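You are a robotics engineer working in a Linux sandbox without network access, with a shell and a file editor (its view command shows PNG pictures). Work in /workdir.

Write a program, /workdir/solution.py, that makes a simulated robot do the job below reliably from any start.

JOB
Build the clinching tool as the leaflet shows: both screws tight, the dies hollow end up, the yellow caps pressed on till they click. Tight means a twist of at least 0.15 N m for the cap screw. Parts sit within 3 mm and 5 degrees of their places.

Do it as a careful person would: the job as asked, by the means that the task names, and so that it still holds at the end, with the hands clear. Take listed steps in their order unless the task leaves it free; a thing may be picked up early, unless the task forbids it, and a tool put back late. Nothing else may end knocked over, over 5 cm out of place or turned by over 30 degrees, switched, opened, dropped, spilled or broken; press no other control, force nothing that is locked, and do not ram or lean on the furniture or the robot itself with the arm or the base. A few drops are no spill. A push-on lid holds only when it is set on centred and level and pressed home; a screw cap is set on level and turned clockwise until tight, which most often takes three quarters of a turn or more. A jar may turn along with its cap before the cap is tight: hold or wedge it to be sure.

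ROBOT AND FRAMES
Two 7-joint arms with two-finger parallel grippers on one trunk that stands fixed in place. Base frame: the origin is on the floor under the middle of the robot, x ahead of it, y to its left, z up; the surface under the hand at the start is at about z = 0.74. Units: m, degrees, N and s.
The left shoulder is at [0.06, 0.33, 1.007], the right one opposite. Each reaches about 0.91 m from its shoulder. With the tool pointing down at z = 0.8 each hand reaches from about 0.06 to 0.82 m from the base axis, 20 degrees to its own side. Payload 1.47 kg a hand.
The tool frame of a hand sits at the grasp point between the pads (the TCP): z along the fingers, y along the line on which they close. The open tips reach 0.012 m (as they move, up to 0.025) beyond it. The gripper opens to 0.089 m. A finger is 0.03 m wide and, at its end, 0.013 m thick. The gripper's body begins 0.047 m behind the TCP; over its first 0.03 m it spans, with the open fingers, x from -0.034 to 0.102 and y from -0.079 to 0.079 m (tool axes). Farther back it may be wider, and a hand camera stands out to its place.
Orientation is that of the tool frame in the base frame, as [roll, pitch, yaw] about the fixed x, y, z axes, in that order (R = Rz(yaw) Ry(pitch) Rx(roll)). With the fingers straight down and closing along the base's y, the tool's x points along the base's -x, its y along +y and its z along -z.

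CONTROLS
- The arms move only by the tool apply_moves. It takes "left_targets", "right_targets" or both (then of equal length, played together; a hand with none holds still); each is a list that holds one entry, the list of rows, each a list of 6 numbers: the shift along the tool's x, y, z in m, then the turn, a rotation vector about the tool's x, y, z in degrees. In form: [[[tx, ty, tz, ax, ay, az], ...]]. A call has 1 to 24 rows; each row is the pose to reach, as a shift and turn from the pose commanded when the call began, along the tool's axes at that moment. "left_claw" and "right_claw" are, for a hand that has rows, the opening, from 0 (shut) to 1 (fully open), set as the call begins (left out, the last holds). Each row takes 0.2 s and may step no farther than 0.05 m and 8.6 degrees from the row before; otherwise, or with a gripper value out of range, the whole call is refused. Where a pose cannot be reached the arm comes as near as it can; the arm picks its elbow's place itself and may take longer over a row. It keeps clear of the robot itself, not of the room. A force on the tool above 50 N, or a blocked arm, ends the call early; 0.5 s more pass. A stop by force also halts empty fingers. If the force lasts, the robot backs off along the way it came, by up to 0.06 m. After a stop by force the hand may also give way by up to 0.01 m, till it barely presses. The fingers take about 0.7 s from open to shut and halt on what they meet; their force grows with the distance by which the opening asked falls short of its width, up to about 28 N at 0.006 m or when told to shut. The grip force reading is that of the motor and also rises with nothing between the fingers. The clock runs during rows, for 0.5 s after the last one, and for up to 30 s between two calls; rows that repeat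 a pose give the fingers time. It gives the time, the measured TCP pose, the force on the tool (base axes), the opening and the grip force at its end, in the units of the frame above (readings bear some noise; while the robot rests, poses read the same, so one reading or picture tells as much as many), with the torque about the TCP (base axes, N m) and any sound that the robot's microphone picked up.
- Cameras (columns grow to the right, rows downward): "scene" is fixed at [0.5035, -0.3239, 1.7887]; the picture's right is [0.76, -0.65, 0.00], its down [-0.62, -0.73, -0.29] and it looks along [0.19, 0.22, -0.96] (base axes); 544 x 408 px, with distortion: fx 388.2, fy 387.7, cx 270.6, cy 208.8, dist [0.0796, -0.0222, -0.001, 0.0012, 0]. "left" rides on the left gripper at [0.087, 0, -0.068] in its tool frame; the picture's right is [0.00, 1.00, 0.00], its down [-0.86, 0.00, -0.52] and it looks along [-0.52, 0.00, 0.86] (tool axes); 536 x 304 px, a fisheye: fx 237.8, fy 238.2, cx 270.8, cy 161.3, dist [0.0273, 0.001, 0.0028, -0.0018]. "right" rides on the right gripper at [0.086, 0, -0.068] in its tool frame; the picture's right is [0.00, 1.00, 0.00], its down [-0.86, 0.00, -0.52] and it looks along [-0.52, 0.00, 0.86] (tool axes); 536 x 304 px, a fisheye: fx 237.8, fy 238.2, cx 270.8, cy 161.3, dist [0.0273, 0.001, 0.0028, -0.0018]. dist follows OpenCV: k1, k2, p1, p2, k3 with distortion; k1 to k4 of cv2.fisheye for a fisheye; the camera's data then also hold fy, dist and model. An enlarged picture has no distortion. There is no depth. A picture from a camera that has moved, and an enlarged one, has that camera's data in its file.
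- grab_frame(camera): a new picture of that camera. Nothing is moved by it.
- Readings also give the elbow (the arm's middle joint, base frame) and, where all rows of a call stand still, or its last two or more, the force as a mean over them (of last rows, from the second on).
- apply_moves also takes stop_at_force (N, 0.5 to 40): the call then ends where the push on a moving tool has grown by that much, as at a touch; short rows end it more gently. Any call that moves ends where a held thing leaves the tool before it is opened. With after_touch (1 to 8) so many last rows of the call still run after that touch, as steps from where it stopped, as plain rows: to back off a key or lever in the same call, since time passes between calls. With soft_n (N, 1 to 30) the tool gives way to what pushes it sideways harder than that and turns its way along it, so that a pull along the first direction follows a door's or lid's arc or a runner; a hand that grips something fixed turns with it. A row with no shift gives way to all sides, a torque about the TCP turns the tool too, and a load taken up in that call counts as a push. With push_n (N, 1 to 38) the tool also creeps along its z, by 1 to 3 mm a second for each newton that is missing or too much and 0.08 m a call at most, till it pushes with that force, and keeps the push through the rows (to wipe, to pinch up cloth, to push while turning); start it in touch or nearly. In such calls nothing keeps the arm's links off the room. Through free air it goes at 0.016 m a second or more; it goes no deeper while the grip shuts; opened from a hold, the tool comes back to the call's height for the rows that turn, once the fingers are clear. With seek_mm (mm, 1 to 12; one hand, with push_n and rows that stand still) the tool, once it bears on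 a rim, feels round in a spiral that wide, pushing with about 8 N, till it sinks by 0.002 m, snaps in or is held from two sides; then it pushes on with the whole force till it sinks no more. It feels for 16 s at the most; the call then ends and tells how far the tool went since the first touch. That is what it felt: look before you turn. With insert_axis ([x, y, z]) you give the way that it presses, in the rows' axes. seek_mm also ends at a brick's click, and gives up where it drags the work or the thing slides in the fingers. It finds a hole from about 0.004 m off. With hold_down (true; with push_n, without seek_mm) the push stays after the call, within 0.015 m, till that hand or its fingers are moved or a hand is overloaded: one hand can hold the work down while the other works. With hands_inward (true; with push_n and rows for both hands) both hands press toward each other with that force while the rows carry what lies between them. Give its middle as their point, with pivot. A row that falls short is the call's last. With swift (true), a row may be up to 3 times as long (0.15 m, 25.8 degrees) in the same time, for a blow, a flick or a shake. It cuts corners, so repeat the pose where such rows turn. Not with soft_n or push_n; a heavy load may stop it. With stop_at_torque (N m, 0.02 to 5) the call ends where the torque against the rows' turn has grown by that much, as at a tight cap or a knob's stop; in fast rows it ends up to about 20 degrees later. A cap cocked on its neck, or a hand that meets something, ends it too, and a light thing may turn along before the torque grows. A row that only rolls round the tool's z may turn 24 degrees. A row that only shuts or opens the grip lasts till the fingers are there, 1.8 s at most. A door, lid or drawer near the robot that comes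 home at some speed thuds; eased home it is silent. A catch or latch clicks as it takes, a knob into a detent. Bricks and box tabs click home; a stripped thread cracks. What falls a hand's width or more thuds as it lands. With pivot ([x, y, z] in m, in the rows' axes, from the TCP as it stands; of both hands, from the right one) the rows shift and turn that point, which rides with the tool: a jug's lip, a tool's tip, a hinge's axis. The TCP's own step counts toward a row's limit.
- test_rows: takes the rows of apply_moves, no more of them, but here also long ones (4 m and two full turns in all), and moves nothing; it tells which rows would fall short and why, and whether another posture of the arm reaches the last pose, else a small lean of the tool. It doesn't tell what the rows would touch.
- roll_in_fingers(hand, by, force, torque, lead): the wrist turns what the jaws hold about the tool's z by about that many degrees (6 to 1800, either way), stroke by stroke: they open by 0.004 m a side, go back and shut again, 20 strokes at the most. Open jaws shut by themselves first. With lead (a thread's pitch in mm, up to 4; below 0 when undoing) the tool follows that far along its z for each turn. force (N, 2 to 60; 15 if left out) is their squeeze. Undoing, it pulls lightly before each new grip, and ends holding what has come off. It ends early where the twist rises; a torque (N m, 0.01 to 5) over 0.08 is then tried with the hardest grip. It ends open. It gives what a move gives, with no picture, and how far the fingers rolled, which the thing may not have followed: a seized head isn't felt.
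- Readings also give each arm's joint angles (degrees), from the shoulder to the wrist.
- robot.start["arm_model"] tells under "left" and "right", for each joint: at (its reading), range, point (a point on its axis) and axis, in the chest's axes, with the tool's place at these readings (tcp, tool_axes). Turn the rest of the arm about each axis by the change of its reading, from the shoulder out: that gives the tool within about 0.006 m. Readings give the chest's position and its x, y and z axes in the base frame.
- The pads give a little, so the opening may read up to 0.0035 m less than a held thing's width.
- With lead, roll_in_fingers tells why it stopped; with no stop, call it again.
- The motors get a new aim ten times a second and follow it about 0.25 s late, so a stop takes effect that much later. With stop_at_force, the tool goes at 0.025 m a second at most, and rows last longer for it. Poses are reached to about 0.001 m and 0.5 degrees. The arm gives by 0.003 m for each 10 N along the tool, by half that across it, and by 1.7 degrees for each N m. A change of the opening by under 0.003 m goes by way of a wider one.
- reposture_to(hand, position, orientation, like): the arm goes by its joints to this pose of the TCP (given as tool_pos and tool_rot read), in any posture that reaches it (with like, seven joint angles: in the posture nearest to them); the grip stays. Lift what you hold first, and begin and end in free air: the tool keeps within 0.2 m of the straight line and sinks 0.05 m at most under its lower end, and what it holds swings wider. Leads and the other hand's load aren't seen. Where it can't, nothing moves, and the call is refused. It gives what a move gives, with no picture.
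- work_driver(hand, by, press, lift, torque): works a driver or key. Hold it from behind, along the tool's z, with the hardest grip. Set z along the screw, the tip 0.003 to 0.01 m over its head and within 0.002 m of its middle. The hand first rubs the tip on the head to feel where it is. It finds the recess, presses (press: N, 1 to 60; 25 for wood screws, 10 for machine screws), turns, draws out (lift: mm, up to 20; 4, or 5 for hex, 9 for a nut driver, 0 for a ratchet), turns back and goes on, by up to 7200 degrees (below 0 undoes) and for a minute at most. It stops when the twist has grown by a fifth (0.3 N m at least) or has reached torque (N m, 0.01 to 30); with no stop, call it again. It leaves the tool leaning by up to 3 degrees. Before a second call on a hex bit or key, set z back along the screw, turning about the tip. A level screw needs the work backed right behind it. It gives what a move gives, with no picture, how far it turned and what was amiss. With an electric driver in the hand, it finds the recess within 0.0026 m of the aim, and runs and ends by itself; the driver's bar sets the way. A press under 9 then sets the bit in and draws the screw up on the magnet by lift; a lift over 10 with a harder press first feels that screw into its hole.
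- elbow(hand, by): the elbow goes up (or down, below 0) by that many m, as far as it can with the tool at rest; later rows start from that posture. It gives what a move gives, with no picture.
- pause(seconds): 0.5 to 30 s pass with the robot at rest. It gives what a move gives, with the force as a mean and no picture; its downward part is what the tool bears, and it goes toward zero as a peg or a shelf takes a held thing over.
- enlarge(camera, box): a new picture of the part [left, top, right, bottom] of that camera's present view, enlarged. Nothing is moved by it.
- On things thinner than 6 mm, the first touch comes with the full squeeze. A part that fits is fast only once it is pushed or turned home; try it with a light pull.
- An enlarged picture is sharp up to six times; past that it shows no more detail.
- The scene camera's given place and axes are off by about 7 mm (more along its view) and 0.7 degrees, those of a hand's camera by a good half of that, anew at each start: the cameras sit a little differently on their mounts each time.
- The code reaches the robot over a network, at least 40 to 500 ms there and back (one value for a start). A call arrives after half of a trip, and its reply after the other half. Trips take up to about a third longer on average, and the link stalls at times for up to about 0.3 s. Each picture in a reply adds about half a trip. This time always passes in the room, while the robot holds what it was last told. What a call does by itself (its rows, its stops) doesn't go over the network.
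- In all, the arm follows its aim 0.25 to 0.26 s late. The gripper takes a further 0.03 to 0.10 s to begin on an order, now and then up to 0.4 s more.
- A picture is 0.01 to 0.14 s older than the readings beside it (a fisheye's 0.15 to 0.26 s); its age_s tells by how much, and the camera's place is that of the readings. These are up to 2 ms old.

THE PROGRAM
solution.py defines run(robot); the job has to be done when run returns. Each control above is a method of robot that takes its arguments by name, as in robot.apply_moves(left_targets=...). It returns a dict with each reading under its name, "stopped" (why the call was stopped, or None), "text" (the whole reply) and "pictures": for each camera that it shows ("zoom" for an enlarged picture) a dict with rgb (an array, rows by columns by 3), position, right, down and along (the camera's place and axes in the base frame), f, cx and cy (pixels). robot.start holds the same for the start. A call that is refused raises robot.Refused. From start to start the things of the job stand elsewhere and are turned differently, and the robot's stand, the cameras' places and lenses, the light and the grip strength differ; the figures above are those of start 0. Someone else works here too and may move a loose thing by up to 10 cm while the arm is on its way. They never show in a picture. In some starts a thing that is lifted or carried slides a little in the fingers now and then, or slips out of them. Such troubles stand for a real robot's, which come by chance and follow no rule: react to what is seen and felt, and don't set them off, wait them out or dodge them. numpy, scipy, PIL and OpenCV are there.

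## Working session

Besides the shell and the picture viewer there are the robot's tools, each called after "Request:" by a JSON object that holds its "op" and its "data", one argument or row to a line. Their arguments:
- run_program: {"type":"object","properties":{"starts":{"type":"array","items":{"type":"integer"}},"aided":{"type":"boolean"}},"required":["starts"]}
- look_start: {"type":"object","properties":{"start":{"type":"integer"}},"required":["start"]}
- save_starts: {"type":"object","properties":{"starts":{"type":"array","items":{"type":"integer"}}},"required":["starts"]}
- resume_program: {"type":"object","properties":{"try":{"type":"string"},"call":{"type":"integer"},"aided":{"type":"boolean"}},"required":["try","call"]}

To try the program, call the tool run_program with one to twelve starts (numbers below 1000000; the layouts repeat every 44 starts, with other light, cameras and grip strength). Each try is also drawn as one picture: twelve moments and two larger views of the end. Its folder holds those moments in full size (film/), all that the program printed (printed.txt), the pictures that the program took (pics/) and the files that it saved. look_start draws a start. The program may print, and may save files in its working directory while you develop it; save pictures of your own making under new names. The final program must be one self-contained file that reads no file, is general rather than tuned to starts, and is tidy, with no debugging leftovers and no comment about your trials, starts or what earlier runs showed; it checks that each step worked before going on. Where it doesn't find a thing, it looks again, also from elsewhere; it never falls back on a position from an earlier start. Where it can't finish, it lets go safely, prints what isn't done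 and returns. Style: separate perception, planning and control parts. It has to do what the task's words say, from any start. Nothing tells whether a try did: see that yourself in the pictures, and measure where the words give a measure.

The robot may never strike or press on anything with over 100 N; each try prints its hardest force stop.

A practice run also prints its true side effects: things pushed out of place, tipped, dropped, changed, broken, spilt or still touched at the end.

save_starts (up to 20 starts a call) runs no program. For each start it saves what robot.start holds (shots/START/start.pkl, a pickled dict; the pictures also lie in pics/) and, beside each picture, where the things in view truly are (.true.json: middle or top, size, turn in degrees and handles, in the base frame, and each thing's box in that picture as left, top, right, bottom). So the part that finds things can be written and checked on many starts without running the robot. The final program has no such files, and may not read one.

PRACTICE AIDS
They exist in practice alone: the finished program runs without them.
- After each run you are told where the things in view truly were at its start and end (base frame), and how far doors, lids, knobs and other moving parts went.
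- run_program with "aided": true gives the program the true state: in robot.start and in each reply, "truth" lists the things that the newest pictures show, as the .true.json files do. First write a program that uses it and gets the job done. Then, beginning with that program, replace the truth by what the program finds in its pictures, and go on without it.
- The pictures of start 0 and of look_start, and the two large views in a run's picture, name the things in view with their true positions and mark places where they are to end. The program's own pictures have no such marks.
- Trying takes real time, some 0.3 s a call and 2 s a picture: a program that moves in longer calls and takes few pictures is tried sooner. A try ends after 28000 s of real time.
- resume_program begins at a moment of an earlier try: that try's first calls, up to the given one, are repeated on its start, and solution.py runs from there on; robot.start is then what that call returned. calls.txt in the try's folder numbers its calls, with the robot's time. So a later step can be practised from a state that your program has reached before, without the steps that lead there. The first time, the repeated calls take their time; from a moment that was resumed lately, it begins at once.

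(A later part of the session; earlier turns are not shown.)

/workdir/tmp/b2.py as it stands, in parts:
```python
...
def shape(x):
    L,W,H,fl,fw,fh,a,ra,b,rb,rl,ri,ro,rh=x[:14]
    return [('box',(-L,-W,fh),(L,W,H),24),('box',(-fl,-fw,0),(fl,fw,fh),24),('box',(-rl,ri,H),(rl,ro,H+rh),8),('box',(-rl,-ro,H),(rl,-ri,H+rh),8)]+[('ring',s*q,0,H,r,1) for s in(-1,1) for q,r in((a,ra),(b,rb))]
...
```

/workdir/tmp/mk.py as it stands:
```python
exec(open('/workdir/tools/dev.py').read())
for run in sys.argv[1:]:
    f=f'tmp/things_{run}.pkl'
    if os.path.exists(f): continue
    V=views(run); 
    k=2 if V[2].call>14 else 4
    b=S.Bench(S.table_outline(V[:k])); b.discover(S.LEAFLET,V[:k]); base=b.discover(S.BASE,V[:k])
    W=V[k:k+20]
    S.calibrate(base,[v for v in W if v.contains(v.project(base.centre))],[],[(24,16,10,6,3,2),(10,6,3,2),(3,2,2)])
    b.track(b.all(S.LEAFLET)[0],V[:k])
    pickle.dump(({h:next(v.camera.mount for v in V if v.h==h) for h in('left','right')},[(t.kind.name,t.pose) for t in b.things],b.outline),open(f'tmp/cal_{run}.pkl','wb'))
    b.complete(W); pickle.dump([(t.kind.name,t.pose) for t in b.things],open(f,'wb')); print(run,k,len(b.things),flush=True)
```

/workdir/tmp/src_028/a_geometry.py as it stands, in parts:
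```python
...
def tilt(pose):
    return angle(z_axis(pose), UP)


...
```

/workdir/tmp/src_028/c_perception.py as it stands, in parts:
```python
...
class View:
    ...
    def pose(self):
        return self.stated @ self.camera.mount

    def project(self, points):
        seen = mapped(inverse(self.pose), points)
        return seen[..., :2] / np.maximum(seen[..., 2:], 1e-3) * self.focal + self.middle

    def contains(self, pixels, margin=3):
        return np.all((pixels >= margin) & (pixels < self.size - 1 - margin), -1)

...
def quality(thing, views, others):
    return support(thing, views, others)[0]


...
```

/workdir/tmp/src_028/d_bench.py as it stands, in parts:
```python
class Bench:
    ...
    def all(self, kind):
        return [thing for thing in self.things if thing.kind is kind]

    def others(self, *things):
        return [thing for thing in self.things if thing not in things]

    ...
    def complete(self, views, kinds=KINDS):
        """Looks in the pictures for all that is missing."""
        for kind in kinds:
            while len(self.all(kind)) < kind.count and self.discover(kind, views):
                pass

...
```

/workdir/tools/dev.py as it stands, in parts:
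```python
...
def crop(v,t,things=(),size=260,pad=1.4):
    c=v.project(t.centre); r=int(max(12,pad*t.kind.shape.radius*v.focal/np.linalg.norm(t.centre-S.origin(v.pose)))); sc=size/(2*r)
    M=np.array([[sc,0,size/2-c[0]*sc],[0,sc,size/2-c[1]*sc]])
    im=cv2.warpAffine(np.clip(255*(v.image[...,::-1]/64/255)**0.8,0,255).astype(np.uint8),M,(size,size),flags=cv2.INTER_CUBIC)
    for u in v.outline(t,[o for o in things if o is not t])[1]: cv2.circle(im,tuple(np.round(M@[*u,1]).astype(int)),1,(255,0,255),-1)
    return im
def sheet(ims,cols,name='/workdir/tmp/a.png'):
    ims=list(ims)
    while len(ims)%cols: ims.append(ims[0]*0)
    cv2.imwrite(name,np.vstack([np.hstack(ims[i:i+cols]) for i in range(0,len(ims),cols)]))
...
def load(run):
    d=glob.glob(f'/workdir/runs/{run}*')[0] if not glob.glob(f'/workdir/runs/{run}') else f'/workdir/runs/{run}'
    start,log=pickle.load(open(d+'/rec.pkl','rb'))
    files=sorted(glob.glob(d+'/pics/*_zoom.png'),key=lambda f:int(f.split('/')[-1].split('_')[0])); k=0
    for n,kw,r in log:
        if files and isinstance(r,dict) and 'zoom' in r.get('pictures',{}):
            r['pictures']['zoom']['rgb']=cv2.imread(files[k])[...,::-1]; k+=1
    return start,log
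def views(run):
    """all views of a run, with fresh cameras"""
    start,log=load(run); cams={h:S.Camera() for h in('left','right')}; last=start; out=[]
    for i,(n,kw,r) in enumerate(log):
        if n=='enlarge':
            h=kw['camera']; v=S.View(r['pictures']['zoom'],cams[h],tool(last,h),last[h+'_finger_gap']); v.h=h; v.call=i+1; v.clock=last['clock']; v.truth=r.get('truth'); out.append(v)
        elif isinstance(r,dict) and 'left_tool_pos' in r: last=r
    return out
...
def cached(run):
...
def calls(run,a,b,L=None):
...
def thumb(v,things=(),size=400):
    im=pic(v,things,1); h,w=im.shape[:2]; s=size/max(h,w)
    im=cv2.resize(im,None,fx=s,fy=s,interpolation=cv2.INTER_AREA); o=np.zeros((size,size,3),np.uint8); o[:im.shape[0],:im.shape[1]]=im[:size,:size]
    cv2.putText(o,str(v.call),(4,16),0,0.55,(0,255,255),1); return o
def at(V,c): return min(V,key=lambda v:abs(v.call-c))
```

View /workdir/tmp/a.png

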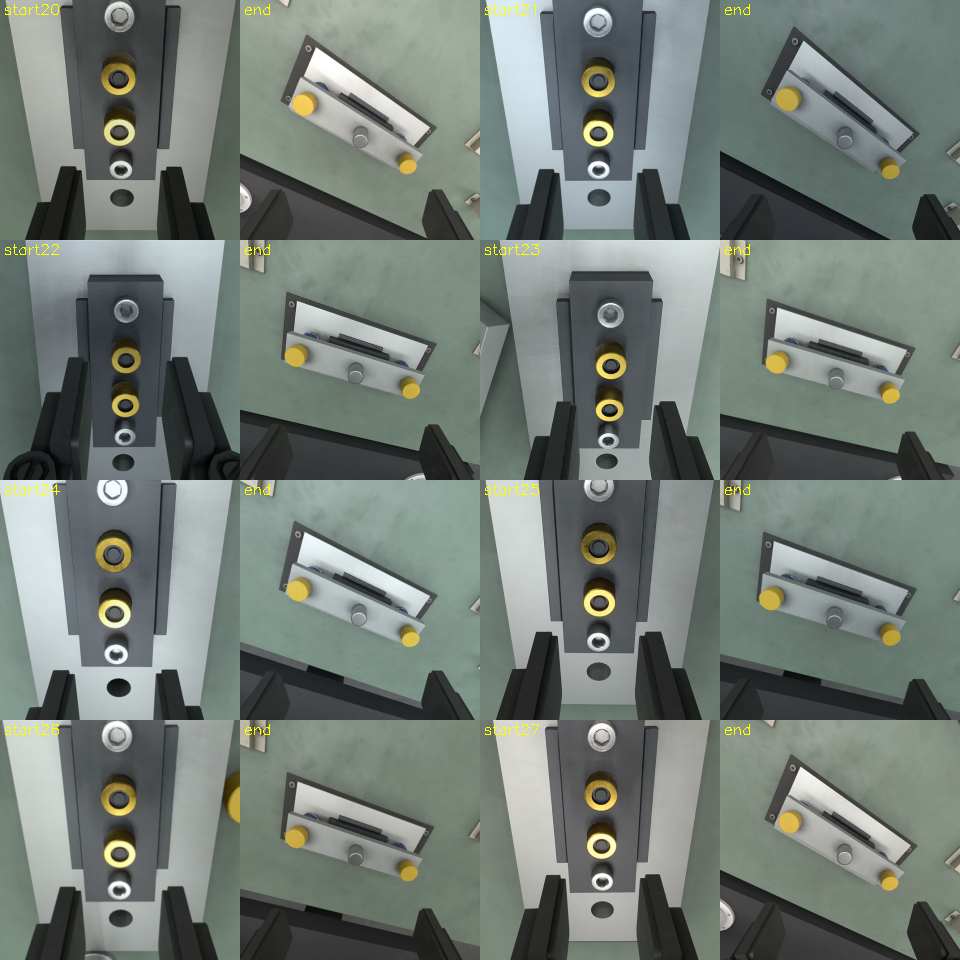

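```bash
cd /workdir && grep -n -B4 -A8 TROUBLE runs/028_start21/trace.txt | cut -c1-150 | head -60; echo; grep -B3 -A8 TROUBLE runs/028_start20/trace.txt | cut -c1-150; for s in 20 21 23 24 25 26 27; do echo == $s; grep -E "stage|NO|feel|aim_by|drag|obstacle|back_out|none|False|take_stock|INF|q0\.[2-5]" runs/028_start$s/trace.txt | cut -c1-140; done
```

```text
43- 333   584 lower short -0.4 calls 5 F[-1.44 -1.19  5.96]  
44- 337   589 find_on_seat die q0.94 d(-0.0 0.0 0.9)mm (-0.0 -0.0 -0.0)deg 
45- 337   589 plan_move die L c2.2 seat w16 b6 lean0/0 spin8/-45 
46- 345   603 track die True q0.72 d(0.2 0.1 -0.0)mm (0.0 0.0 0.0)deg 
47: 350   613 TROUBLE the die has slipped out of the fingers 
48- 350   613 recover done 
49- 365   638 find_on_seat die none 
50- 365   638 discover die [0.4346 0.2689 0.748 ] T90 q0.78 [4.2s]
51- 377   659 find_on_seat die none 
52- 377   659 discover die [0.4342 0.2691 0.7475] T92 q0.75 
53- 386   674 plan_move die L c12.3 stage[0.65 0.44] T12 w16 b4 lean28/48 spin74/-23 [24.6s]
54- 392   708 track die True q0.79 d(-0.2 0.5 0.2)mm (-1.3 0.2 -0.1)deg 
55: 397   718 TROUBLE the die has slipped out of the fingers 
56- 397   718 recover done 
57- 411   740 find_on_seat die none 
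58- 411   740 discover die [0.4704 0.2728 0.748 ] T90 q0.71 
59- 423   761 find_on_seat die none 
60- 423   761 discover die [0.4701 0.2728 0.748 ] T90 q0.75 
61- 432   774 plan_move die L c16.3 stage[0.34 0.21] T90 w16 b12 lean0/0 spin-43/-22 [27.7s]
62- 437   806 track die True q0.75 d(-0.2 0.0 -0.2)mm (-0.0 -0.0 0.1)deg 
63- 443   817 fit_in_hand q0.82 d(0.0 -0.2 0.2)mm (0.0 -0.4 0.1)deg 
--
67- 460   871 fit_in_hand q0.85 d(0.0 -0.1 -0.0)mm (0.0 -0.6 -0.1)deg 
68- 466   878 track die True q0.84 d(-2.4 2.5 0.0)mm (0.0 0.0 -0.7)deg 
69- 466   878 plan_move die L c2.2 seat w16 b6 lean0/0 spin-13/-45 
70- 472   886 track die True q0.84 d(-0.2 0.0 -0.0)mm (-0.0 -0.0 -0.0)deg 
71: 477   896 TROUBLE the die has slipped out of the fingers 
72- 477   896 recover done 
73- 491   917 find_on_seat die none 
74- 491   917 discover die [0.6579 0.2694 0.755 ] T0 q0.89 
75- 491   917 plan_move die L c2.2 seat w16 b6 lean0/0 spin-6/-45 
76- 496   926 track die True q0.82 d(-0.4 0.1 -0.0)mm (-0.0 0.0 0.0)deg 
77- 504   942 fit_in_hand q0.86 d(-0.3 -0.2 -0.4)mm (0.1 -0.4 -0.0)deg 
78- 508   948 lower short 0.3 calls 3 F[-1.37  1.96  4.42]  
79- 512   953 find_on_seat die q0.88 d(-0.1 0.0 -0.2)mm (-0.0 -0.0 -0.0)deg 

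 445   819 find_on_seat pillar q0.85 d(-0.0 0.0 1.3)mm (0.0 -0.2 -0.0)deg 
 445   819 plan_move spring R c0.6 seat w31 b20 lean0/0 spin10/12 [4.0s]
 453   837 track spring False q0.00 d(0.0 0.0 0.0)mm (0.0 0.0 0.0)deg 
 453   837 TROUBLE the spring is not where it was 
 453   837 recover done 
 468   862 find_on_seat spring none 
 468   862 discover spring [ 0.2648 -0.1033  0.762 ] T0 q0.84 [3.1s]
 468   862 plan_move spring R c0.6 seat w31 b20 lean0/0 spin-12/12 [3.5s]
 473   878 track spring True q0.81 d(0.3 -0.3 0.0)mm (0.0 0.0 -0.0)deg 
 480   891 fit_in_hand q0.71 d(-2.1 0.4 0.9)mm (0.2 -4.1 0.0)deg 
 482   894 fit_in_hand q0.76 d(-0.2 0.1 -0.1)mm (-0.0 -0.3 -0.0)deg 
 487   906 lower short -0.5 calls 4 F[0.2  0.08 2.7 ]  
== 20
  90   135 take_stock 18 things [100.1s]
 255   469 find_on_seat cap screw q0.57 d(-0.4 0.3 -5.1)mm (-0.1 -0.2 -0.0)deg 
 453   837 track spring False q0.00 d(0.0 0.0 0.0)mm (0.0 0.0 0.0)deg 
 468   862 find_on_seat spring none 
== 21
  88   121 take_stock 18 things [101.6s]
 263   446 find_on_seat cap screw none 
 365   638 find_on_seat die none 
 377   659 find_on_seat die none 
 386   674 plan_move die L c12.3 stage[0.65 0.44] T12 w16 b4 lean28/48 spin74/-23 [24.6s]
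 411   740 find_on_seat die none 
 423   761 find_on_seat die none 
 432   774 plan_move die L c16.3 stage[0.34 0.21] T90 w16 b12 lean0/0 spin-43/-22 [27.7s]
 449   825 plan_move die L c12.4 stage[0.67 0.3 ] T12 w16 b4 lean30/48 spin-17/-68 [30.1s]
 491   917 find_on_seat die none 
== 23
   8    15 discover leaflet [ 0.7839 -0.0014  0.8728] T0 q0.56 
   8    15 discover base [4.204e-01 6.000e-04 7.555e-01] T0 q0.54 
  89   133 take_stock 18 things [107.5s]
 336   626 stroke False calls 11 peak 0.03 
 375   703 aim_by_touch d(-0.2 0.2 -0.8)mm (0.1 0.1 0.2)deg 
== 24
  87   128 take_stock 18 things [86.0s]
 421   771 fit_in_hand q0.59 d(-2.3 -0.1 0.5)mm (0.2 -4.7 0.0)deg 
== 25
   8    16 discover leaflet [0.8104 0.1377 0.8728] T0 q0.55 
   8    16 discover base [0.4602 0.0038 0.7555] T0 q0.45 
  88   152 take_stock 18 things [93.2s]
 370   783 stroke False calls 11 peak 0.06 
 484  1013 fit_in_hand q0.57 d(-0.5 0.3 4.2)mm (-0.1 -0.5 -0.0)deg 
== 26
  88   127 take_stock 18 things [104.4s]
 303   547 stroke False calls 13 peak 0.01 
== 27
  87   139 take_stock 18 things [92.0s]
 141   269 plan_move punch plate R c6.1 stage[ 0.62 -0.34] T36 w22 b25 lean17/16 spin79/1 [13.3s]
 267   514 find_on_seat cap screw none 
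 313   611 track hex key True q0.35 d(-0.0 0.1 0.0)mm (-0.0 -0.2 0.8)deg 
 320   628 fit_in_hand q0.48 d(-10.9 0.1 0.1)mm (0.0 -5.3 0.3)deg 
 324   634 fit_in_hand q0.58 d(1.9 0.0 0.3)mm (0.0 0.9 -0.1)deg 
 346   685 stroke False calls 29 peak 0.26 [3.2s]
 371   742 stroke False calls 25 peak 0.24 
 374   750 fit_in_hand q0.58 d(3.9 -0.0 2.8)mm (0.0 2.1 -0.2)deg 
 378   756 fit_in_hand q0.53 d(7.3 0.0 3.9)mm (-0.1 2.2 0.2)deg 
 386   780 stroke False calls 15 peak 0.04 [3.6s]
 391   790 fit_in_hand q0.58 d(2.9 -0.0 0.6)mm (-0.0 1.3 0.0)deg 
 403   817 fit_in_hand q0.53 d(-7.6 0.0 -0.7)mm (0.0 -3.6 -0.5)deg 
 417   845 fit_in_hand q0.57 d(-6.5 0.0 -0.6)mm (0.0 -3.1 -0.1)deg 
 479   957 feel d(-0.7 0.2 -16.8)mm (-0.1 -0.2 -0.0)deg 
```

```bash
cd /workdir && sed -n '/plan_key/,/plan_move die /p' runs/028_start27/trace.txt | cut -c1-150; sed -n '/plan_move die /,/plan_move pillar/p' runs/028_start27/trace.txt | head -30| cut -c1-150; python3 - <<'E'
exec(open('/workdir/tools/dev.py').read())
L=load('028_start27'); calls('',308,372,L)
E
```

```text
 304   588 plan_key hex key R c-1.7 seat w18 b30 lean2/2 spin75/75 [5.9s]
 313   611 track hex key True q0.35 d(-0.0 0.1 0.0)mm (-0.0 -0.2 0.8)deg 
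 320   628 fit_in_hand q0.48 d(-10.9 0.1 0.1)mm (0.0 -5.3 0.3)deg 
 322   631 fit_in_hand q0.60 d(-16.0 0.1 -6.0)mm (0.0 -8.0 -0.1)deg 
 324   634 fit_in_hand q0.58 d(1.9 0.0 0.3)mm (0.0 0.9 -0.1)deg 
 346   685 stroke False calls 29 peak 0.26 [3.2s]
 349   693 fit_in_hand q0.64 d(0.8 0.1 0.3)mm (0.0 0.4 0.1)deg 
 371   742 stroke False calls 25 peak 0.24 
 374   750 fit_in_hand q0.58 d(3.9 -0.0 2.8)mm (0.0 2.1 -0.2)deg 
 376   753 fit_in_hand q0.60 d(5.3 0.0 1.3)mm (0.1 2.6 -0.2)deg 
 378   756 fit_in_hand q0.53 d(7.3 0.0 3.9)mm (-0.1 2.2 0.2)deg 
 386   780 stroke False calls 15 peak 0.04 [3.6s]
 389   787 fit_in_hand q0.60 d(3.0 -0.1 0.3)mm (-0.0 1.4 0.0)deg 
 391   790 fit_in_hand q0.58 d(2.9 -0.0 0.6)mm (-0.0 1.3 0.0)deg 
 399   810 stroke True calls 13 peak 0.38 
 401   815 fit_in_hand q0.60 d(7.3 0.6 1.2)mm (-0.4 3.4 0.3)deg 
 403   817 fit_in_hand q0.53 d(-7.6 0.0 -0.7)mm (0.0 -3.6 -0.5)deg 
 405   820 fit_in_hand q0.60 d(1.3 0.3 -0.1)mm (-0.1 0.5 -0.1)deg 
 414   839 stroke True calls 15 peak 0.37 [3.0s]
 417   845 fit_in_hand q0.57 d(-6.5 0.0 -0.6)mm (0.0 -3.1 -0.1)deg 
 419   848 fit_in_hand q0.64 d(3.6 -0.0 -0.3)mm (0.0 1.7 0.0)deg 
 421   851 fit_in_hand q0.65 d(2.4 -0.1 0.1)mm (0.0 1.1 -0.0)deg 
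 427   864 lower short -3.0 calls 3 F[ 0.49 -0.09 -0.77]  
 431   869 track hex key True q0.73 d(0.1 -0.1 -0.1)mm (-0.5 -0.2 -0.1)deg 
 431   869 plan_move die L c2.2 seat w16 b6 lean0/0 spin-2/-62 
 162   317 plan_move die block R c1.3 seat w40 b12 lean0/0 spin-54/37 
 168   327 track die block True q0.91 d(-0.1 -0.0 -0.0)mm (0.0 -0.0 -0.0)deg 
 174   340 fit_in_hand q0.74 d(-0.1 0.5 -0.3)mm (-0.1 -0.0 0.1)deg 
 179   348 lower short 0.5 calls 3 F[-0.3 -0.3 -4.1]  
 183   353 find_on_seat die block q0.90 d(0.0 -0.2 -0.4)mm (-0.2 0.0 0.2)deg 
 183   353 plan_move cap screw L c1.7 seat w13 b7 lean0/0 spin-7/1 
 191   371 track cap screw True q0.73 d(0.2 -0.3 0.0)mm (0.0 0.0 -0.0)deg 
 198   386 fit_in_hand q0.81 d(0.3 0.4 -0.1)mm (0.1 0.6 -0.0)deg 
 202   393 lower short -0.6 calls 3 F[-2.72  0.33  5.01]  
 206   398 find_on_seat cap screw q0.80 d(-0.1 -0.1 -0.3)mm (0.1 -0.1 0.0)deg 
 206   398 plan_move cap screw L c2.4 seat w13 b7 lean0/0 spin93/-9 
 212   407 track cap screw True q0.80 d(0.4 -0.4 -0.0)mm (0.0 0.0 0.0)deg 
 221   425 fit_in_hand q0.83 d(0.0 0.2 0.2)mm (0.2 0.0 0.0)deg 
 226   434 lower short -0.8 calls 3 F[-2.3   0.33  5.34]  
 230   439 find_on_seat cap screw q0.83 d(-0.1 -0.2 -0.5)mm (0.1 -0.1 0.0)deg 
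 267   514 find_on_seat cap screw none 
 267   514 run_down calls 37 
 304   588 find_on_seat cap screw q0.84 d(-0.0 0.1 -5.9)mm (-0.0 -0.0 -0.0)deg 
 304   588 run_down calls 37 
 304   588 plan_key hex key R c-1.7 seat w18 b30 lean2/2 spin75/75 [5.9s]
 313   611 track hex key True q0.35 d(-0.0 0.1 0.0)mm (-0.0 -0.2 0.8)deg 
 320   628 fit_in_hand q0.48 d(-10.9 0.1 0.1)mm (0.0 -5.3 0.3)deg 
 322   631 fit_in_hand q0.60 d(-16.0 0.1 -6.0)mm (0.0 -8.0 -0.1)deg 
 324   634 fit_in_hand q0.58 d(1.9 0.0 0.3)mm (0.0 0.9 -0.1)deg 
 346   685 stroke False calls 29 peak 0.26 [3.2s]
 349   693 fit_in_hand q0.64 d(0.8 0.1 0.3)mm (0.0 0.4 0.1)deg 
 371   742 stroke False calls 25 peak 0.24 
 374   750 fit_in_hand q0.58 d(3.9 -0.0 2.8)mm (0.0 2.1 -0.2)deg 
 376   753 fit_in_hand q0.60 d(5.3 0.0 1.3)mm (0.1 2.6 -0.2)deg 
 378   756 fit_in_hand q0.53 d(7.3 0.0 3.9)mm (-0.1 2.2 0.2)deg 
308 603 l rep 0 0.3804 0.5501 1.1003 F-0.2 -0.6 0.0 Tz0.01 g88.2/0   
309 test_rows {}
310 test_rows {}
311 610 r app 21 0.3895 -0.2329 0.9337 F-0.3 0.3 0.5 Tz0.00 g29.8/0 claw=0.34  
312 611 r app 4 0.3897 -0.2331 0.9340 F0.4 0.2 0.0 Tz-0.02 g29.8/0 claw=0.34  
313 enlarge {}
314 613 r app 2 0.3893 -0.2331 0.9148 F-0.3 0.8 0.1 Tz0.00 g29.8/0   
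315 616 r app 10 0.3901 -0.2342 0.8787 F-0.2 0.3 0.2 Tz-0.03 g29.8/0 force=5  
316 617 r app 3 0.3902 -0.2343 0.8788 F-0.3 0.3 0.2 Tz0.01 g17.9/28 claw=0.0  
317 621 r app 14 0.3904 -0.2335 0.9365 F-0.6 0.3 -0.1 Tz0.02 g17.9/28 force=14  
318 626 r app 21 0.4220 0.1897 0.9531 F-0.2 0.3 -1.1 Tz0.02 g17.9/28   
319 628 r app 5 0.4221 0.1888 0.9471 F-0.9 0.1 -1.7 Tz0.01 g17.9/28   
320 enlarge {}
321 631 r app 4 0.4233 0.1893 0.9475 F-0.8 -0.9 -1.6 Tz0.00 g17.9/28   
322 enlarge {}
323 634 r app 4 0.4242 0.1892 0.9435 F-0.7 -1.2 -0.6 Tz-0.01 g17.9/28   
324 enlarge {}
325 637 r app 4 0.4248 0.1896 0.9325 F0.1 0.4 -0.6 Tz-0.02 g17.9/28   
326 638 r app 2 0.4242 0.1886 0.9330 F-0.1 0.3 -0.3 Tz0.01 g17.9/28   
327 642 r app 16 0.4248 0.1889 0.9196 F0.2 -0.2 -0.3 Tz0.01 g17.9/28 force=3  
328 648 r app 22 0.4153 0.1879 0.8971 F-1.6 -0.9 5.8 Tz0.07 g17.9/28 push_n=6 torque=0.12  
329 654 r app 22 0.4092 0.1957 0.8966 F-0.4 2.7 4.5 Tz0.10 g17.9/28 push_n=6 torque=0.12  
330 656 r app 22 0.4076 0.1997 0.8964 F1.2 1.0 -0.9 Tz0.04 g18.2/28 push_n=6 torque=0.12 the torque grew by the amount asked; the 
331 658 r app 5 0.4067 0.2001 0.8964 F0.4 2.0 -1.6 Tz0.05 g18.2/28   
332 660 r app 5 0.4076 0.2009 0.8965 F0.3 3.1 -1.4 Tz0.10 g18.2/28   
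333 662 r app 5 0.4069 0.2019 0.8968 F-0.1 4.6 -1.8 Tz0.10 g18.2/28   
334 663 r app 5 0.4068 0.2025 0.8971 F-0.1 3.3 -0.6 Tz0.13 g18.2/28   
335 665 r app 5 0.4062 0.2035 0.8966 F0.5 4.2 -0.6 Tz0.15 g18.2/28   
336 667 r app 5 0.4060 0.2039 0.8967 F1.5 5.3 -1.0 Tz0.18 g18.2/28   
337 669 r app 5 0.4067 0.2047 0.8970 F0.0 5.9 -1.0 Tz0.18 g18.2/28   
338 670 r app 5 0.4064 0.2050 0.8972 F1.2 6.6 -2.0 Tz0.18 g18.2/28   
339 672 r app 5 0.4060 0.2050 0.8974 F0.7 7.0 -1.8 Tz0.20 g18.2/27   
340 674 r app 5 0.4054 0.2065 0.8980 F1.1 6.6 -0.8 Tz0.17 g18.2/28   
341 676 r app 5 0.4051 0.2066 0.8979 F0.4 6.6 -0.4 Tz0.21 g18.2/28   
342 677 r app 5 0.4055 0.2073 0.8982 F1.0 6.9 -1.0 Tz0.22 g19.1/28   
343 679 r app 5 0.4055 0.2080 0.8980 F0.6 6.3 -1.2 Tz0.22 g19.1/28   
344 681 r app 5 0.4050 0.2080 0.8980 F0.7 7.2 -0.4 Tz0.26 g19.1/28   
345 682 r app 4 0.4048 0.2064 0.8982 F0.5 6.1 0.2 Tz0.16 g19.1/27   
346 685 r app 8 0.4048 0.2055 0.9119 F-0.1 6.0 -2.6 Tz0.18 g19.1/28 force=14  
347 690 r app 21 0.4206 0.1896 0.9485 F-0.5 0.3 -0.4 Tz0.02 g18.0/28   
348 693 r app 10 0.4247 0.1852 0.9435 F0.1 0.1 0.2 Tz-0.01 g18.0/28   
349 enlarge {}
350 696 r app 4 0.4222 0.1861 0.9325 F-0.2 0.9 -0.3 Tz0.01 g18.0/28   
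351 697 r app 2 0.4223 0.1861 0.9324 F0.5 -0.3 -0.6 Tz0.02 g18.0/28   
352 698 r app 2 0.4232 0.1865 0.9331 F0.2 0.3 -0.4 Tz0.01 g18.0/28   
353 702 r app 16 0.4235 0.1864 0.9205 F-0.1 0.9 -0.6 Tz-0.02 g18.0/28 force=3  
354 709 r app 22 0.4156 0.1926 0.8971 F-2.4 0.6 7.0 Tz0.02 g18.0/27 push_n=6 torque=0.12  
355 713 r app 22 0.4110 0.2001 0.8969 F-0.5 0.3 -0.6 Tz0.00 g18.0/27 push_n=6 torque=0.12 the torque grew by the amount asked; the 
356 715 r app 5 0.4108 0.2011 0.8966 F-0.9 1.5 0.1 Tz0.03 g18.0/28   
357 717 r app 5 0.4108 0.2012 0.8966 F0.9 2.1 -0.4 Tz0.07 g18.0/28   
358 719 r app 5 0.4106 0.2016 0.8971 F-0.2 2.4 0.4 Tz0.12 g18.0/28   
359 720 r app 5 0.4102 0.2020 0.8972 F-0.1 3.9 -1.2 Tz0.14 g18.0/28   
360 722 r app 5 0.4104 0.2037 0.8971 F0.0 4.1 -0.5 Tz0.12 g18.0/28   
361 724 r app 5 0.4099 0.2034 0.8971 F0.6 5.4 -1.0 Tz0.16 g18.6/28   
362 726 r app 5 0.4097 0.2042 0.8977 F1.0 5.2 -1.1 Tz0.12 g18.6/28   
363 728 r app 5 0.4097 0.2051 0.8977 F0.0 5.1 -1.2 Tz0.15 g18.6/28   
364 729 r app 5 0.4096 0.2052 0.8978 F0.8 6.1 -0.8 Tz0.19 g18.6/28   
365 731 r app 5 0.4091 0.2065 0.8977 F0.0 5.7 -1.3 Tz0.15 g18.6/29   
366 733 r app 5 0.4092 0.2063 0.8980 F0.3 5.5 -0.7 Tz0.20 g18.6/28   
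367 734 r app 5 0.4092 0.2068 0.8982 F1.5 7.1 -2.1 Tz0.21 g18.6/27   
368 736 r app 5 0.4091 0.2079 0.8983 F1.4 6.7 -1.8 Tz0.19 g18.6/28   
369 738 r app 5 0.4087 0.2084 0.8984 F1.5 7.4 -1.3 Tz0.24 g18.8/27   
370 740 r app 4 0.4083 0.2068 0.8984 F-0.8 4.4 0.2 Tz0.15 g18.8/29   
371 742 r app 8 0.4081 0.2064 0.9116 F0.3 5.5 -1.9 Tz0.14 g18.8/27 force=14  
372 747 r app 21 0.4210 0.1893 0.9502 F-0.3 -0.3 -0.8 Tz-0.01 g17.8/28   
```

```bash
cd /workdir && python3 tmp/mk.py 028_start27 >/dev/null 2>&1; python3 - <<'E'
exec(open('/workdir/tools/dev.py').read())
V,b,base=cached('028_start27')
sheet([thumb(at(V,c),size=420) for c in (313,320,322,324,349,374,391,405,421)],3)
E
```

```text
(no output)
```

View /workdir/tmp/a.png

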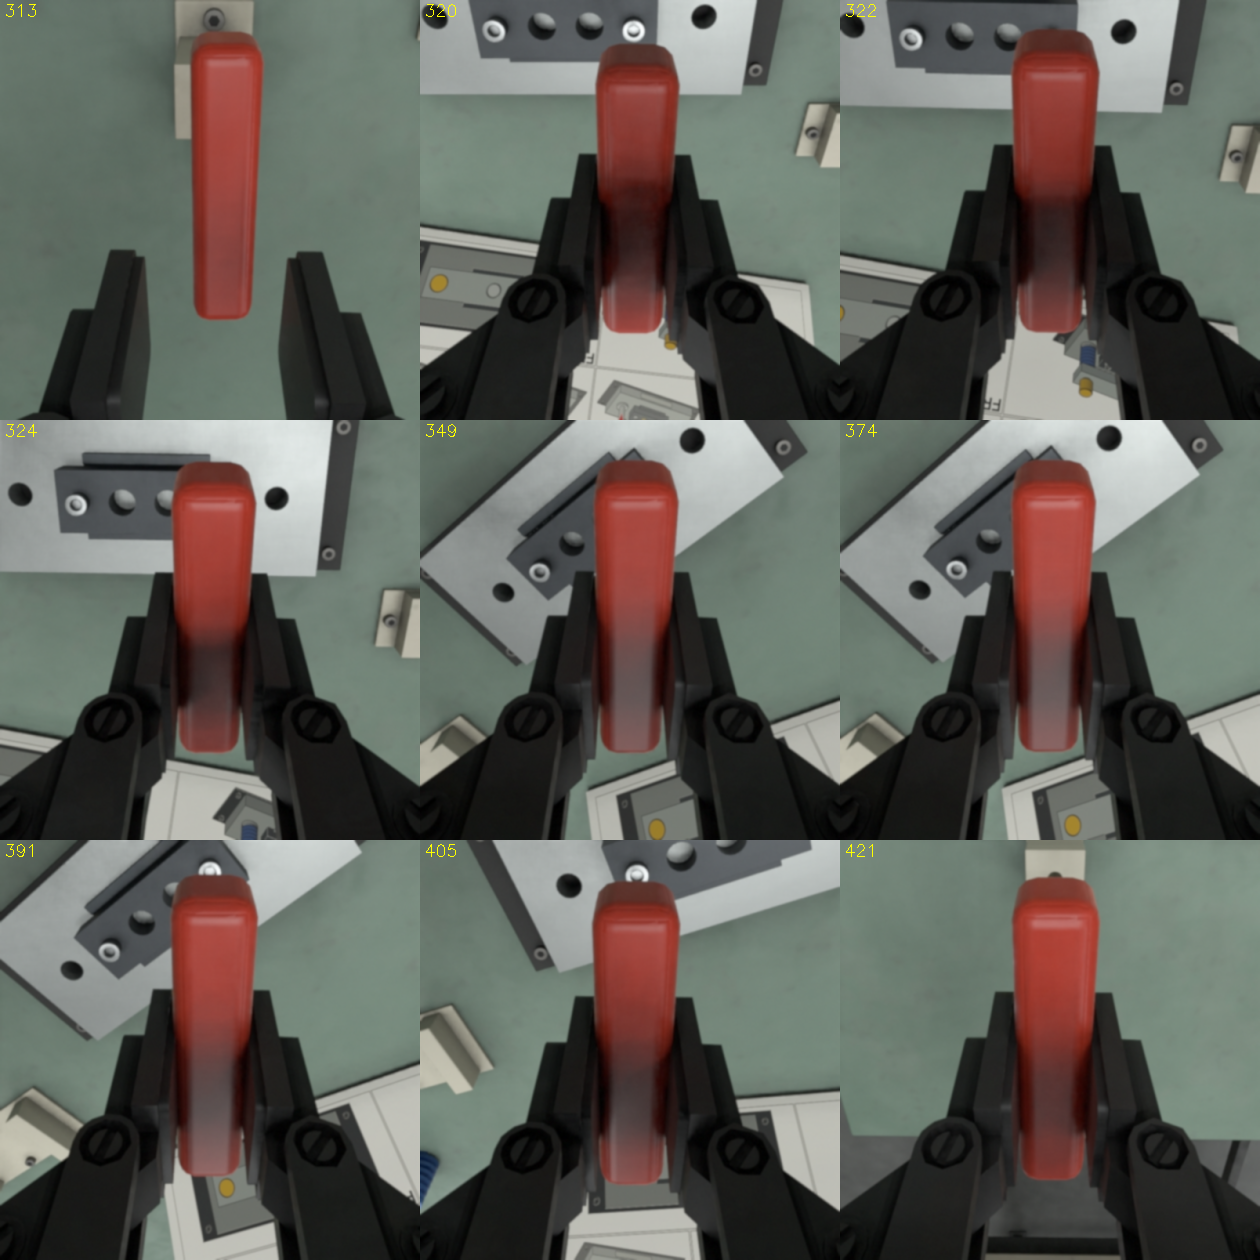

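```bash
cd /workdir && for s in 20 21 22 23 24 25 26 27; do echo == $s; sed -n '/plan_key/,/plan_move die /p' runs/028_start$s/trace.txt | cut -c1-110 | grep -v plan_move; done | head -120; python3 - <<'E'
exec(open('/workdir/tools/dev.py').read())
ims=[]
for s in range(20,28):
    d=f'/workdir/runs/028_start{s}'
    start,log=pickle.load(open(d+'/rec.pkl','rb'))
    files=sorted(glob.glob(d+'/pics/*_zoom.png'),key=lambda f:int(f.split('/')[-1].split('_')[0]))
    enl=[i+1 for i,(n,k,r) in enumerate(log) if n=='enlarge']
    tr=open(d+'/trace.txt').read().splitlines()
    i=[k for k,l in enumerate(tr) if 'plan_key' in l][0]
    c=int([l for l in tr[i:] if 'fit_in_hand' in l][0].split()[0])
    a=cv2.imread(files[enl.index(c)]); a=cv2.resize(a,(320,320*a.shape[0]//a.shape[1]),interpolation=cv2.INTER_AREA); o=np.zeros((320,320,3),np.uint8); o[:a.shape[0]]=a[:320]
    cv2.putText(o,str(s),(3,14),0,0.5,(0,255,255),1); ims.append(o)
sheet(ims,4)
E
```

```text
== 20
 293   539 plan_key hex key R c-1.7 seat w18 b30 lean2/2 spin75/75 [5.7s]
 302   563 track hex key True q0.82 d(-0.2 -0.3 -0.0)mm (0.1 0.2 -0.1)deg 
 310   581 fit_in_hand q0.70 d(-1.6 -0.5 0.0)mm (0.3 -0.8 0.1)deg 
 321   601 stroke True calls 14 peak 0.34 
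 323   604 fit_in_hand q0.67 d(-0.9 0.6 1.6)mm (-0.2 -0.4 -0.0)deg 
 334   625 stroke True calls 13 peak 0.34 
 337   631 fit_in_hand q0.62 d(0.9 -0.1 -1.3)mm (0.1 0.4 -0.3)deg 
 343   644 lower short -1.5 calls 3 F[ 0.05 -0.88  4.96]  
 347   649 track hex key True q0.80 d(0.1 -0.4 -0.1)mm (-0.2 0.4 -0.4)deg 
== 21
 263   446 plan_key hex key R c-1.8 seat w18 b30 lean0/0 spin-73/-73 [6.4s]
 271   466 track hex key True q0.83 d(-0.6 1.2 -0.0)mm (0.0 0.0 -0.0)deg 
 279   486 fit_in_hand q0.61 d(-0.5 0.4 3.4)mm (-0.1 -0.2 0.1)deg 
 281   488 fit_in_hand q0.66 d(-0.1 0.1 -0.2)mm (-0.0 -0.0 -0.0)deg 
 288   503 stroke True calls 12 peak 0.39 
 290   507 fit_in_hand q0.69 d(0.3 -0.2 -0.3)mm (0.1 0.2 -0.2)deg 
 299   524 stroke True calls 11 peak 0.41 
 302   534 fit_in_hand q0.63 d(-0.3 -0.5 4.0)mm (0.1 -0.2 0.1)deg 
 304   536 fit_in_hand q0.72 d(-0.0 -0.1 -0.2)mm (0.1 -0.0 0.0)deg 
 309   546 lower short -2.1 calls 3 F[-1.26  0.53  4.91]  
 313   551 track hex key True q0.83 d(-0.1 0.6 -0.1)mm (0.6 -0.2 0.1)deg 
== 22
 352   655 plan_key hex key R c-1.7 seat w18 b30 lean2/2 spin-80/-80 [4.7s]
 360   678 track hex key True q0.80 d(-0.4 0.1 -0.0)mm (-0.2 0.0 -0.2)deg 
 370   701 fit_in_hand q0.66 d(-0.3 0.9 0.1)mm (-0.3 -0.2 0.0)deg 
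 382   724 stroke True calls 16 peak 0.39 
 385   730 fit_in_hand q0.67 d(-0.6 -0.3 -0.0)mm (0.1 -0.3 -0.1)deg 
 392   747 stroke True calls 10 peak 0.34 
 395   756 fit_in_hand q0.71 d(-0.1 -0.6 3.9)mm (0.2 -0.1 0.2)deg 
 397   758 fit_in_hand q0.70 d(0.0 -0.1 0.0)mm (0.1 0.0 -0.0)deg 
 402   770 lower short -1.1 calls 3 F[-0.93 -0.56  2.54]  
 406   775 track hex key True q0.81 d(-0.0 0.9 0.0)mm (0.1 -0.0 0.1)deg 
== 23
 311   560 plan_key hex key R c-1.7 seat w18 b30 lean1/1 spin-80/-80 [4.6s]
 319   579 track hex key True q0.78 d(0.1 0.2 -0.0)mm (-0.2 -0.2 0.0)deg 
 328   601 fit_in_hand q0.68 d(-1.0 1.0 -0.1)mm (-0.4 -0.4 -0.0)deg 
 336   626 stroke False calls 11 peak 0.03 
 339   636 fit_in_hand q0.66 d(0.0 -0.3 -0.0)mm (0.2 0.0 -0.0)deg 
 348   655 stroke True calls 12 peak 0.36 
 350   659 fit_in_hand q0.71 d(-0.1 -0.3 0.0)mm (0.1 -0.0 -0.1)deg 
 361   680 stroke True calls 13 peak 0.35 
 364   689 fit_in_hand q0.76 d(0.4 -0.6 0.3)mm (0.2 0.2 -0.0)deg 
 372   699 lower short 44.7 calls 3 F[-0.3 -0.2 -1.2]  
 373   699 fit_in_hand q0.68 d(0.2 -0.4 0.1)mm (0.1 0.1 0.2)deg 
 375   703 aim_by_touch d(-0.2 0.2 -0.8)mm (0.1 0.1 0.2)deg 
 378   710 lower short 0.0 calls 3 F[-0.5 -0.5  0.7]  
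 382   715 track hex key True q0.84 d(-0.1 -0.0 -0.1)mm (0.3 0.7 -0.3)deg 
== 24
 253   458 plan_key hex key R c-1.7 seat w18 b30 lean3/3 spin-88/-88 [4.8s]
 261   479 track hex key True q0.83 d(-2.1 -1.6 -0.1)mm (-0.7 1.0 -0.2)deg 
 269   499 fit_in_hand q0.74 d(-0.9 1.2 -0.4)mm (-0.5 -0.4 0.0)deg 
 277   517 stroke True calls 11 peak 0.38 
 279   521 fit_in_hand q0.68 d(-0.2 -0.9 -0.3)mm (0.4 -0.1 -0.0)deg 
 288   539 stroke True calls 11 peak 0.37 
 291   548 fit_in_hand q0.70 d(-1.0 -0.5 -0.3)mm (0.1 -0.4 0.1)deg 
 298   561 lower short -1.0 calls 3 F[-1.67  0.46  4.52]  
 302   566 track hex key True q0.80 d(0.2 1.0 0.0)mm (0.6 0.2 -0.0)deg 
== 25
 331   680 plan_key hex key R c-1.7 seat w18 b30 lean2/2 spin-81/-81 [5.2s]
 339   702 track hex key True q0.83 d(-0.5 0.8 0.1)mm (-0.2 0.0 -0.3)deg 
 348   726 fit_in_hand q0.70 d(0.6 1.2 0.4)mm (-0.4 0.2 0.1)deg 
 359   749 stroke True calls 14 peak 0.35 
 361   754 fit_in_hand q0.69 d(-0.0 -0.6 -0.0)mm (0.3 -0.0 -0.3)deg 
 370   783 stroke False calls 11 peak 0.06 
 373   794 fit_in_hand q0.68 d(-0.4 -0.6 -0.0)mm (0.3 -0.2 0.0)deg 
 384   816 stroke True calls 14 peak 0.37 
 388   828 fit_in_hand q0.73 d(0.5 0.3 0.3)mm (-0.1 0.2 0.1)deg 
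 392   839 lower short -1.1 calls 3 F[-0.3  0.2  0. ]  
 396   845 track hex key True q0.80 d(0.2 1.4 0.0)mm (0.5 -0.2 -0.4)deg 
== 26
 274   476 plan_key hex key R c-1.7 seat w18 b30 lean1/1 spin-81/-81 [6.2s]
 282   496 track hex key True q0.81 d(0.5 0.6 0.1)mm (0.1 -0.3 -0.0)deg 
 294   521 fit_in_hand q0.73 d(-0.6 0.0 0.1)mm (-0.0 -0.3 0.1)deg 
 303   547 stroke False calls 13 peak 0.01 
 306   557 fit_in_hand q0.63 d(-0.5 0.2 -0.1)mm (-0.1 -0.2 -0.0)deg 
 317   576 stroke True calls 14 peak 0.38 
 319   580 fit_in_hand q0.68 d(0.3 0.3 0.2)mm (-0.1 0.1 -0.2)deg 
 330   600 stroke True calls 13 peak 0.34 
 333   608 fit_in_hand q0.70 d(-0.7 0.1 -0.6)mm (-0.1 -0.2 0.1)deg 
 337   618 lower short -0.6 calls 3 F[-0.95 -0.38  5.82]  
 341   623 track hex key True q0.78 d(-0.0 0.3 -0.0)mm (-0.2 0.1 -0.5)deg 
== 27
 304   588 plan_key hex key R c-1.7 seat w18 b30 lean2/2 spin75/75 [5.9s]
 313   611 track hex key True q0.35 d(-0.0 0.1 0.0)mm (-0.0 -0.2 0.8)deg 
 320   628 fit_in_hand q0.48 d(-10.9 0.1 0.1)mm (0.0 -5.3 0.3)deg 
 322   631 fit_in_hand q0.60 d(-16.0 0.1 -6.0)mm (0.0 -8.0 -0.1)deg 
 324   634 fit_in_hand q0.58 d(1.9 0.0 0.3)mm (0.0 0.9 -0.1)deg 
 346   685 stroke False calls 29 peak 0.26 [3.2s]
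 349   693 fit_in_hand q0.64 d(0.8 0.1 0.3)mm (0.0 0.4 0.1)deg 
 371   742 stroke False calls 25 peak 0.24 
 374   750 fit_in_hand q0.58 d(3.9 -0.0 2.8)mm (0.0 2.1 -0.2)deg 
 376   753 fit_in_hand q0.60 d(5.3 0.0 1.3)mm (0.1 2.6 -0.2)deg 
 378   756 fit_in_hand q0.53 d(7.3 0.0 3.9)mm (-0.1 2.2 0.2)deg 
 386   780 stroke False calls 15 peak 0.04 [3.6s]
 389   787 fit_in_hand q0.60 d(3.0 -0.1 0.3)mm (-0.0 1.4 0.0)deg 
 391   790 fit_in_hand q0.58 d(2.9 -0.0 0.6)mm (-0.0 1.3 0.0)deg 
 399   810 stroke True calls 13 peak 0.38 
 401   815 fit_in_hand q0.60 d(7.3 0.6 1.2)mm (-0.4 3.4 0.3)deg 
 403   817 fit_in_hand q0.53 d(-7.6 0.0 -0.7)mm (0.0 -3.6 -0.5)deg 
 405   820 fit_in_hand q0.60 d(1.3 0.3 -0.1)mm (-0.1 0.5 -0.1)deg 
 414   839 stroke True calls 15 peak 0.37 [3.0s]
 417   845 fit_in_hand q0.57 d(-6.5 0.0 -0.6)mm (0.0 -3.1 -0.1)deg 
 419   848 fit_in_hand q0.64 d(3.6 -0.0 -0.3)mm (0.0 1.7 0.0)deg 
 421   851 fit_in_hand q0.65 d(2.4 -0.1 0.1)mm (0.0 1.1 -0.0)deg 
 427   864 lower short -3.0 calls 3 F[ 0.49 -0.09 -0.77]  
 431   869 track hex key True q0.73 d(0.1 -0.1 -0.1)mm (-0.5 -0.2 -0.1)deg 
```

View /workdir/tmp/a.png

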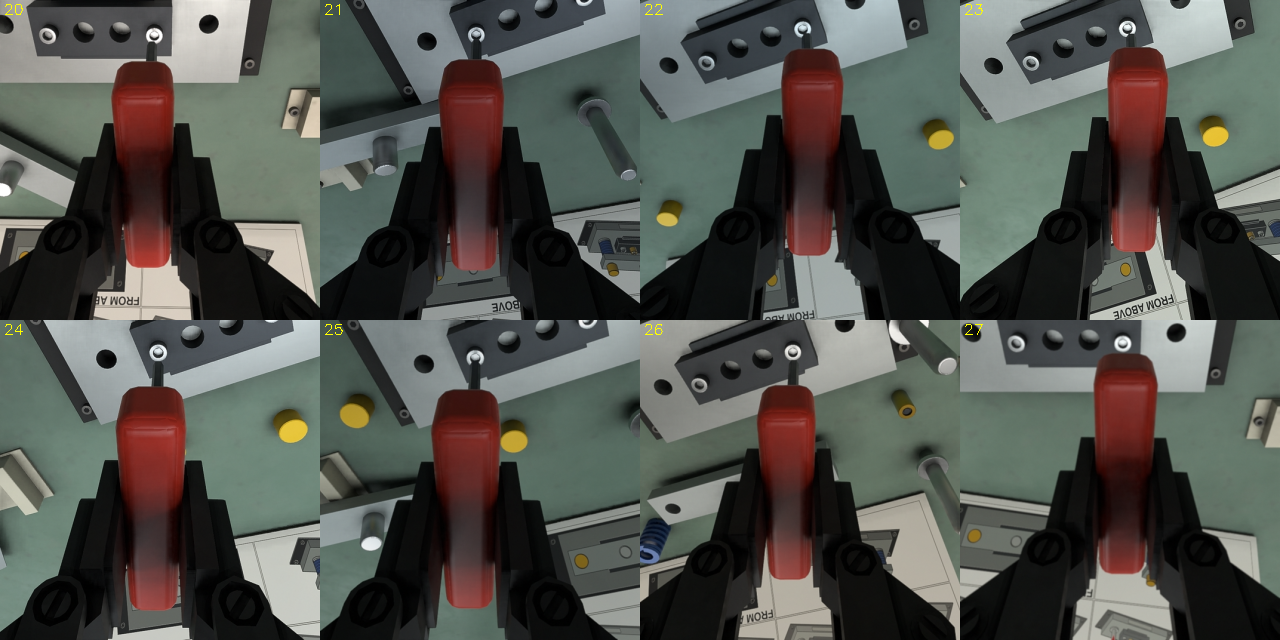

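```bash
cd /workdir && head -22 runs/028_start27/trace.txt | cut -c1-140; python3 - <<'E'
exec(open('/workdir/tools/dev.py').read())
L=load('028_start20'); calls('',300,308,L)
V,b,base=cached('028_start27')
v=at(V,313); v2=at(views('028_start20'),302)
print(v.tool,v2.tool,v.camera.mount)
b.complete(V[2:22],(S.HOLDER,S.KEY))
key=b.all(S.KEY)[0]; print(key.centre,S.tilt(key.pose),key.pose[:3,2],S.quality(key,V[2:22],b.others(key)),key.doubtful, b.all(S.HOLDER)[0].centre)
ims=[thumb(v,[key],420),thumb(v2,[],420)]+[crop(w,key,b.things,420) for w in V[2:22] if w.contains(w.project(key.centre))][:4]
sheet(ims,3)
E
```

```text
   8    15 discover leaflet [0.7702 0.1481 0.8728] T0 q0.62 
   8    15 discover base [0.4281 0.1481 0.7555] T0 q0.60 
  87   139 track leaflet True q0.90 d(-11.1 1.2 -0.0)mm (-0.0 -0.0 1.0)deg 
  87   139 discover hex key [ 0.3905 -0.2316  0.8088] T2 q0.82 [3.0s]
  87   139 discover spring [ 0.2832 -0.0814  0.762 ] T0 q0.88 
  87   139 discover yellow cap [ 0.3667 -0.0774  0.7498] T0 q0.85 [4.2s]
  87   139 take_stock 18 things [92.0s]
  98   189 discover hex key [ 0.39   -0.2317  0.81  ] T2 q0.72 
 112   215 discover spring [ 0.2828 -0.0815  0.762 ] T0 q0.75 
 127   243 discover yellow cap [ 0.366  -0.0775  0.7498] T0 q0.87 
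 141   269 track key holder True q0.80 d(-0.6 -0.2 0.0)mm (-0.0 0.0 -0.1)deg 
 141   269 plan_move punch plate R c6.1 stage[ 0.62 -0.34] T36 w22 b25 lean17/16 spin79/1 [13.3s]
 146   288 track punch plate True q0.80 d(-0.1 -0.1 -0.1)mm (-0.5 -0.0 -0.0)deg 
 155   307 fit_in_hand q0.78 d(0.5 0.2 -0.4)mm (-0.1 1.7 0.1)deg 
 162   317 track punch plate True q0.78 d(-0.2 0.0 0.0)mm (-0.0 -0.0 -0.1)deg 
 162   317 plan_move die block R c1.3 seat w40 b12 lean0/0 spin-54/37 
 168   327 track die block True q0.91 d(-0.1 -0.0 -0.0)mm (0.0 -0.0 -0.0)deg 
 174   340 fit_in_hand q0.74 d(-0.1 0.5 -0.3)mm (-0.1 -0.0 0.1)deg 
 179   348 lower short 0.5 calls 3 F[-0.3 -0.3 -4.1]  
 183   353 find_on_seat die block q0.90 d(0.0 -0.2 -0.4)mm (-0.2 0.0 0.2)deg 
 183   353 plan_move cap screw L c1.7 seat w13 b7 lean0/0 spin-7/1 
 191   371 track cap screw True q0.73 d(0.2 -0.3 0.0)mm (0.0 0.0 -0.0)deg 
300 562 r app 21 0.3896 -0.2324 0.9320 F-0.1 -0.6 -0.5 Tz-0.02 g29.6/0 claw=0.34  
301 563 r app 4 0.3898 -0.2327 0.9322 F-0.6 -0.7 -0.4 Tz-0.02 g29.6/0 claw=0.34  
302 enlarge {}
303 565 r app 2 0.3906 -0.2349 0.9138 F-0.6 0.0 -0.8 Tz0.01 g29.6/0   
304 568 r app 10 0.3888 -0.2342 0.8794 F0.0 -0.3 -0.1 Tz0.00 g29.6/0 force=5  
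305 569 r app 2 0.3903 -0.2343 0.8780 F0.4 0.5 -0.7 Tz0.01 g29.6/0   
306 570 r app 3 0.3902 -0.2341 0.8780 F0.0 0.5 0.8 Tz-0.04 g17.9/27 claw=0.0  
307 574 r app 14 0.3910 -0.2339 0.9373 F1.0 -0.1 -0.5 Tz0.00 g17.9/27 force=14  
308 579 r app 21 0.4189 0.1898 0.9482 F-0.5 0.3 -1.8 Tz-0.01 g17.9/28   
[[-0.0017  1.      0.0017  0.3897]
 [ 0.9997  0.0017  0.0244 -0.2331]
 [ 0.0244  0.0017 -0.9997  0.934 ]
 [ 0.      0.      0.      1.    ]] [[ 0.0017  0.9999  0.0105  0.3898]
 [ 0.9997 -0.002   0.0244 -0.2327]
 [ 0.0244  0.0105 -0.9996  0.9322]
 [ 0.      0.      0.      1.    ]] [[ 0.9999  0.012   0.0001 -0.0012]
 [-0.012   0.9999  0.0051  0.0032]
 [-0.0001 -0.0051  1.      0.0002]
 [ 0.      0.      0.      1.    ]]
[ 0.3905 -0.2316  0.8088] 1.6881350697172761 [ 0.002  -0.0294  0.9996] 0.824023425579071 True [ 0.3908 -0.2301  0.7648]
```

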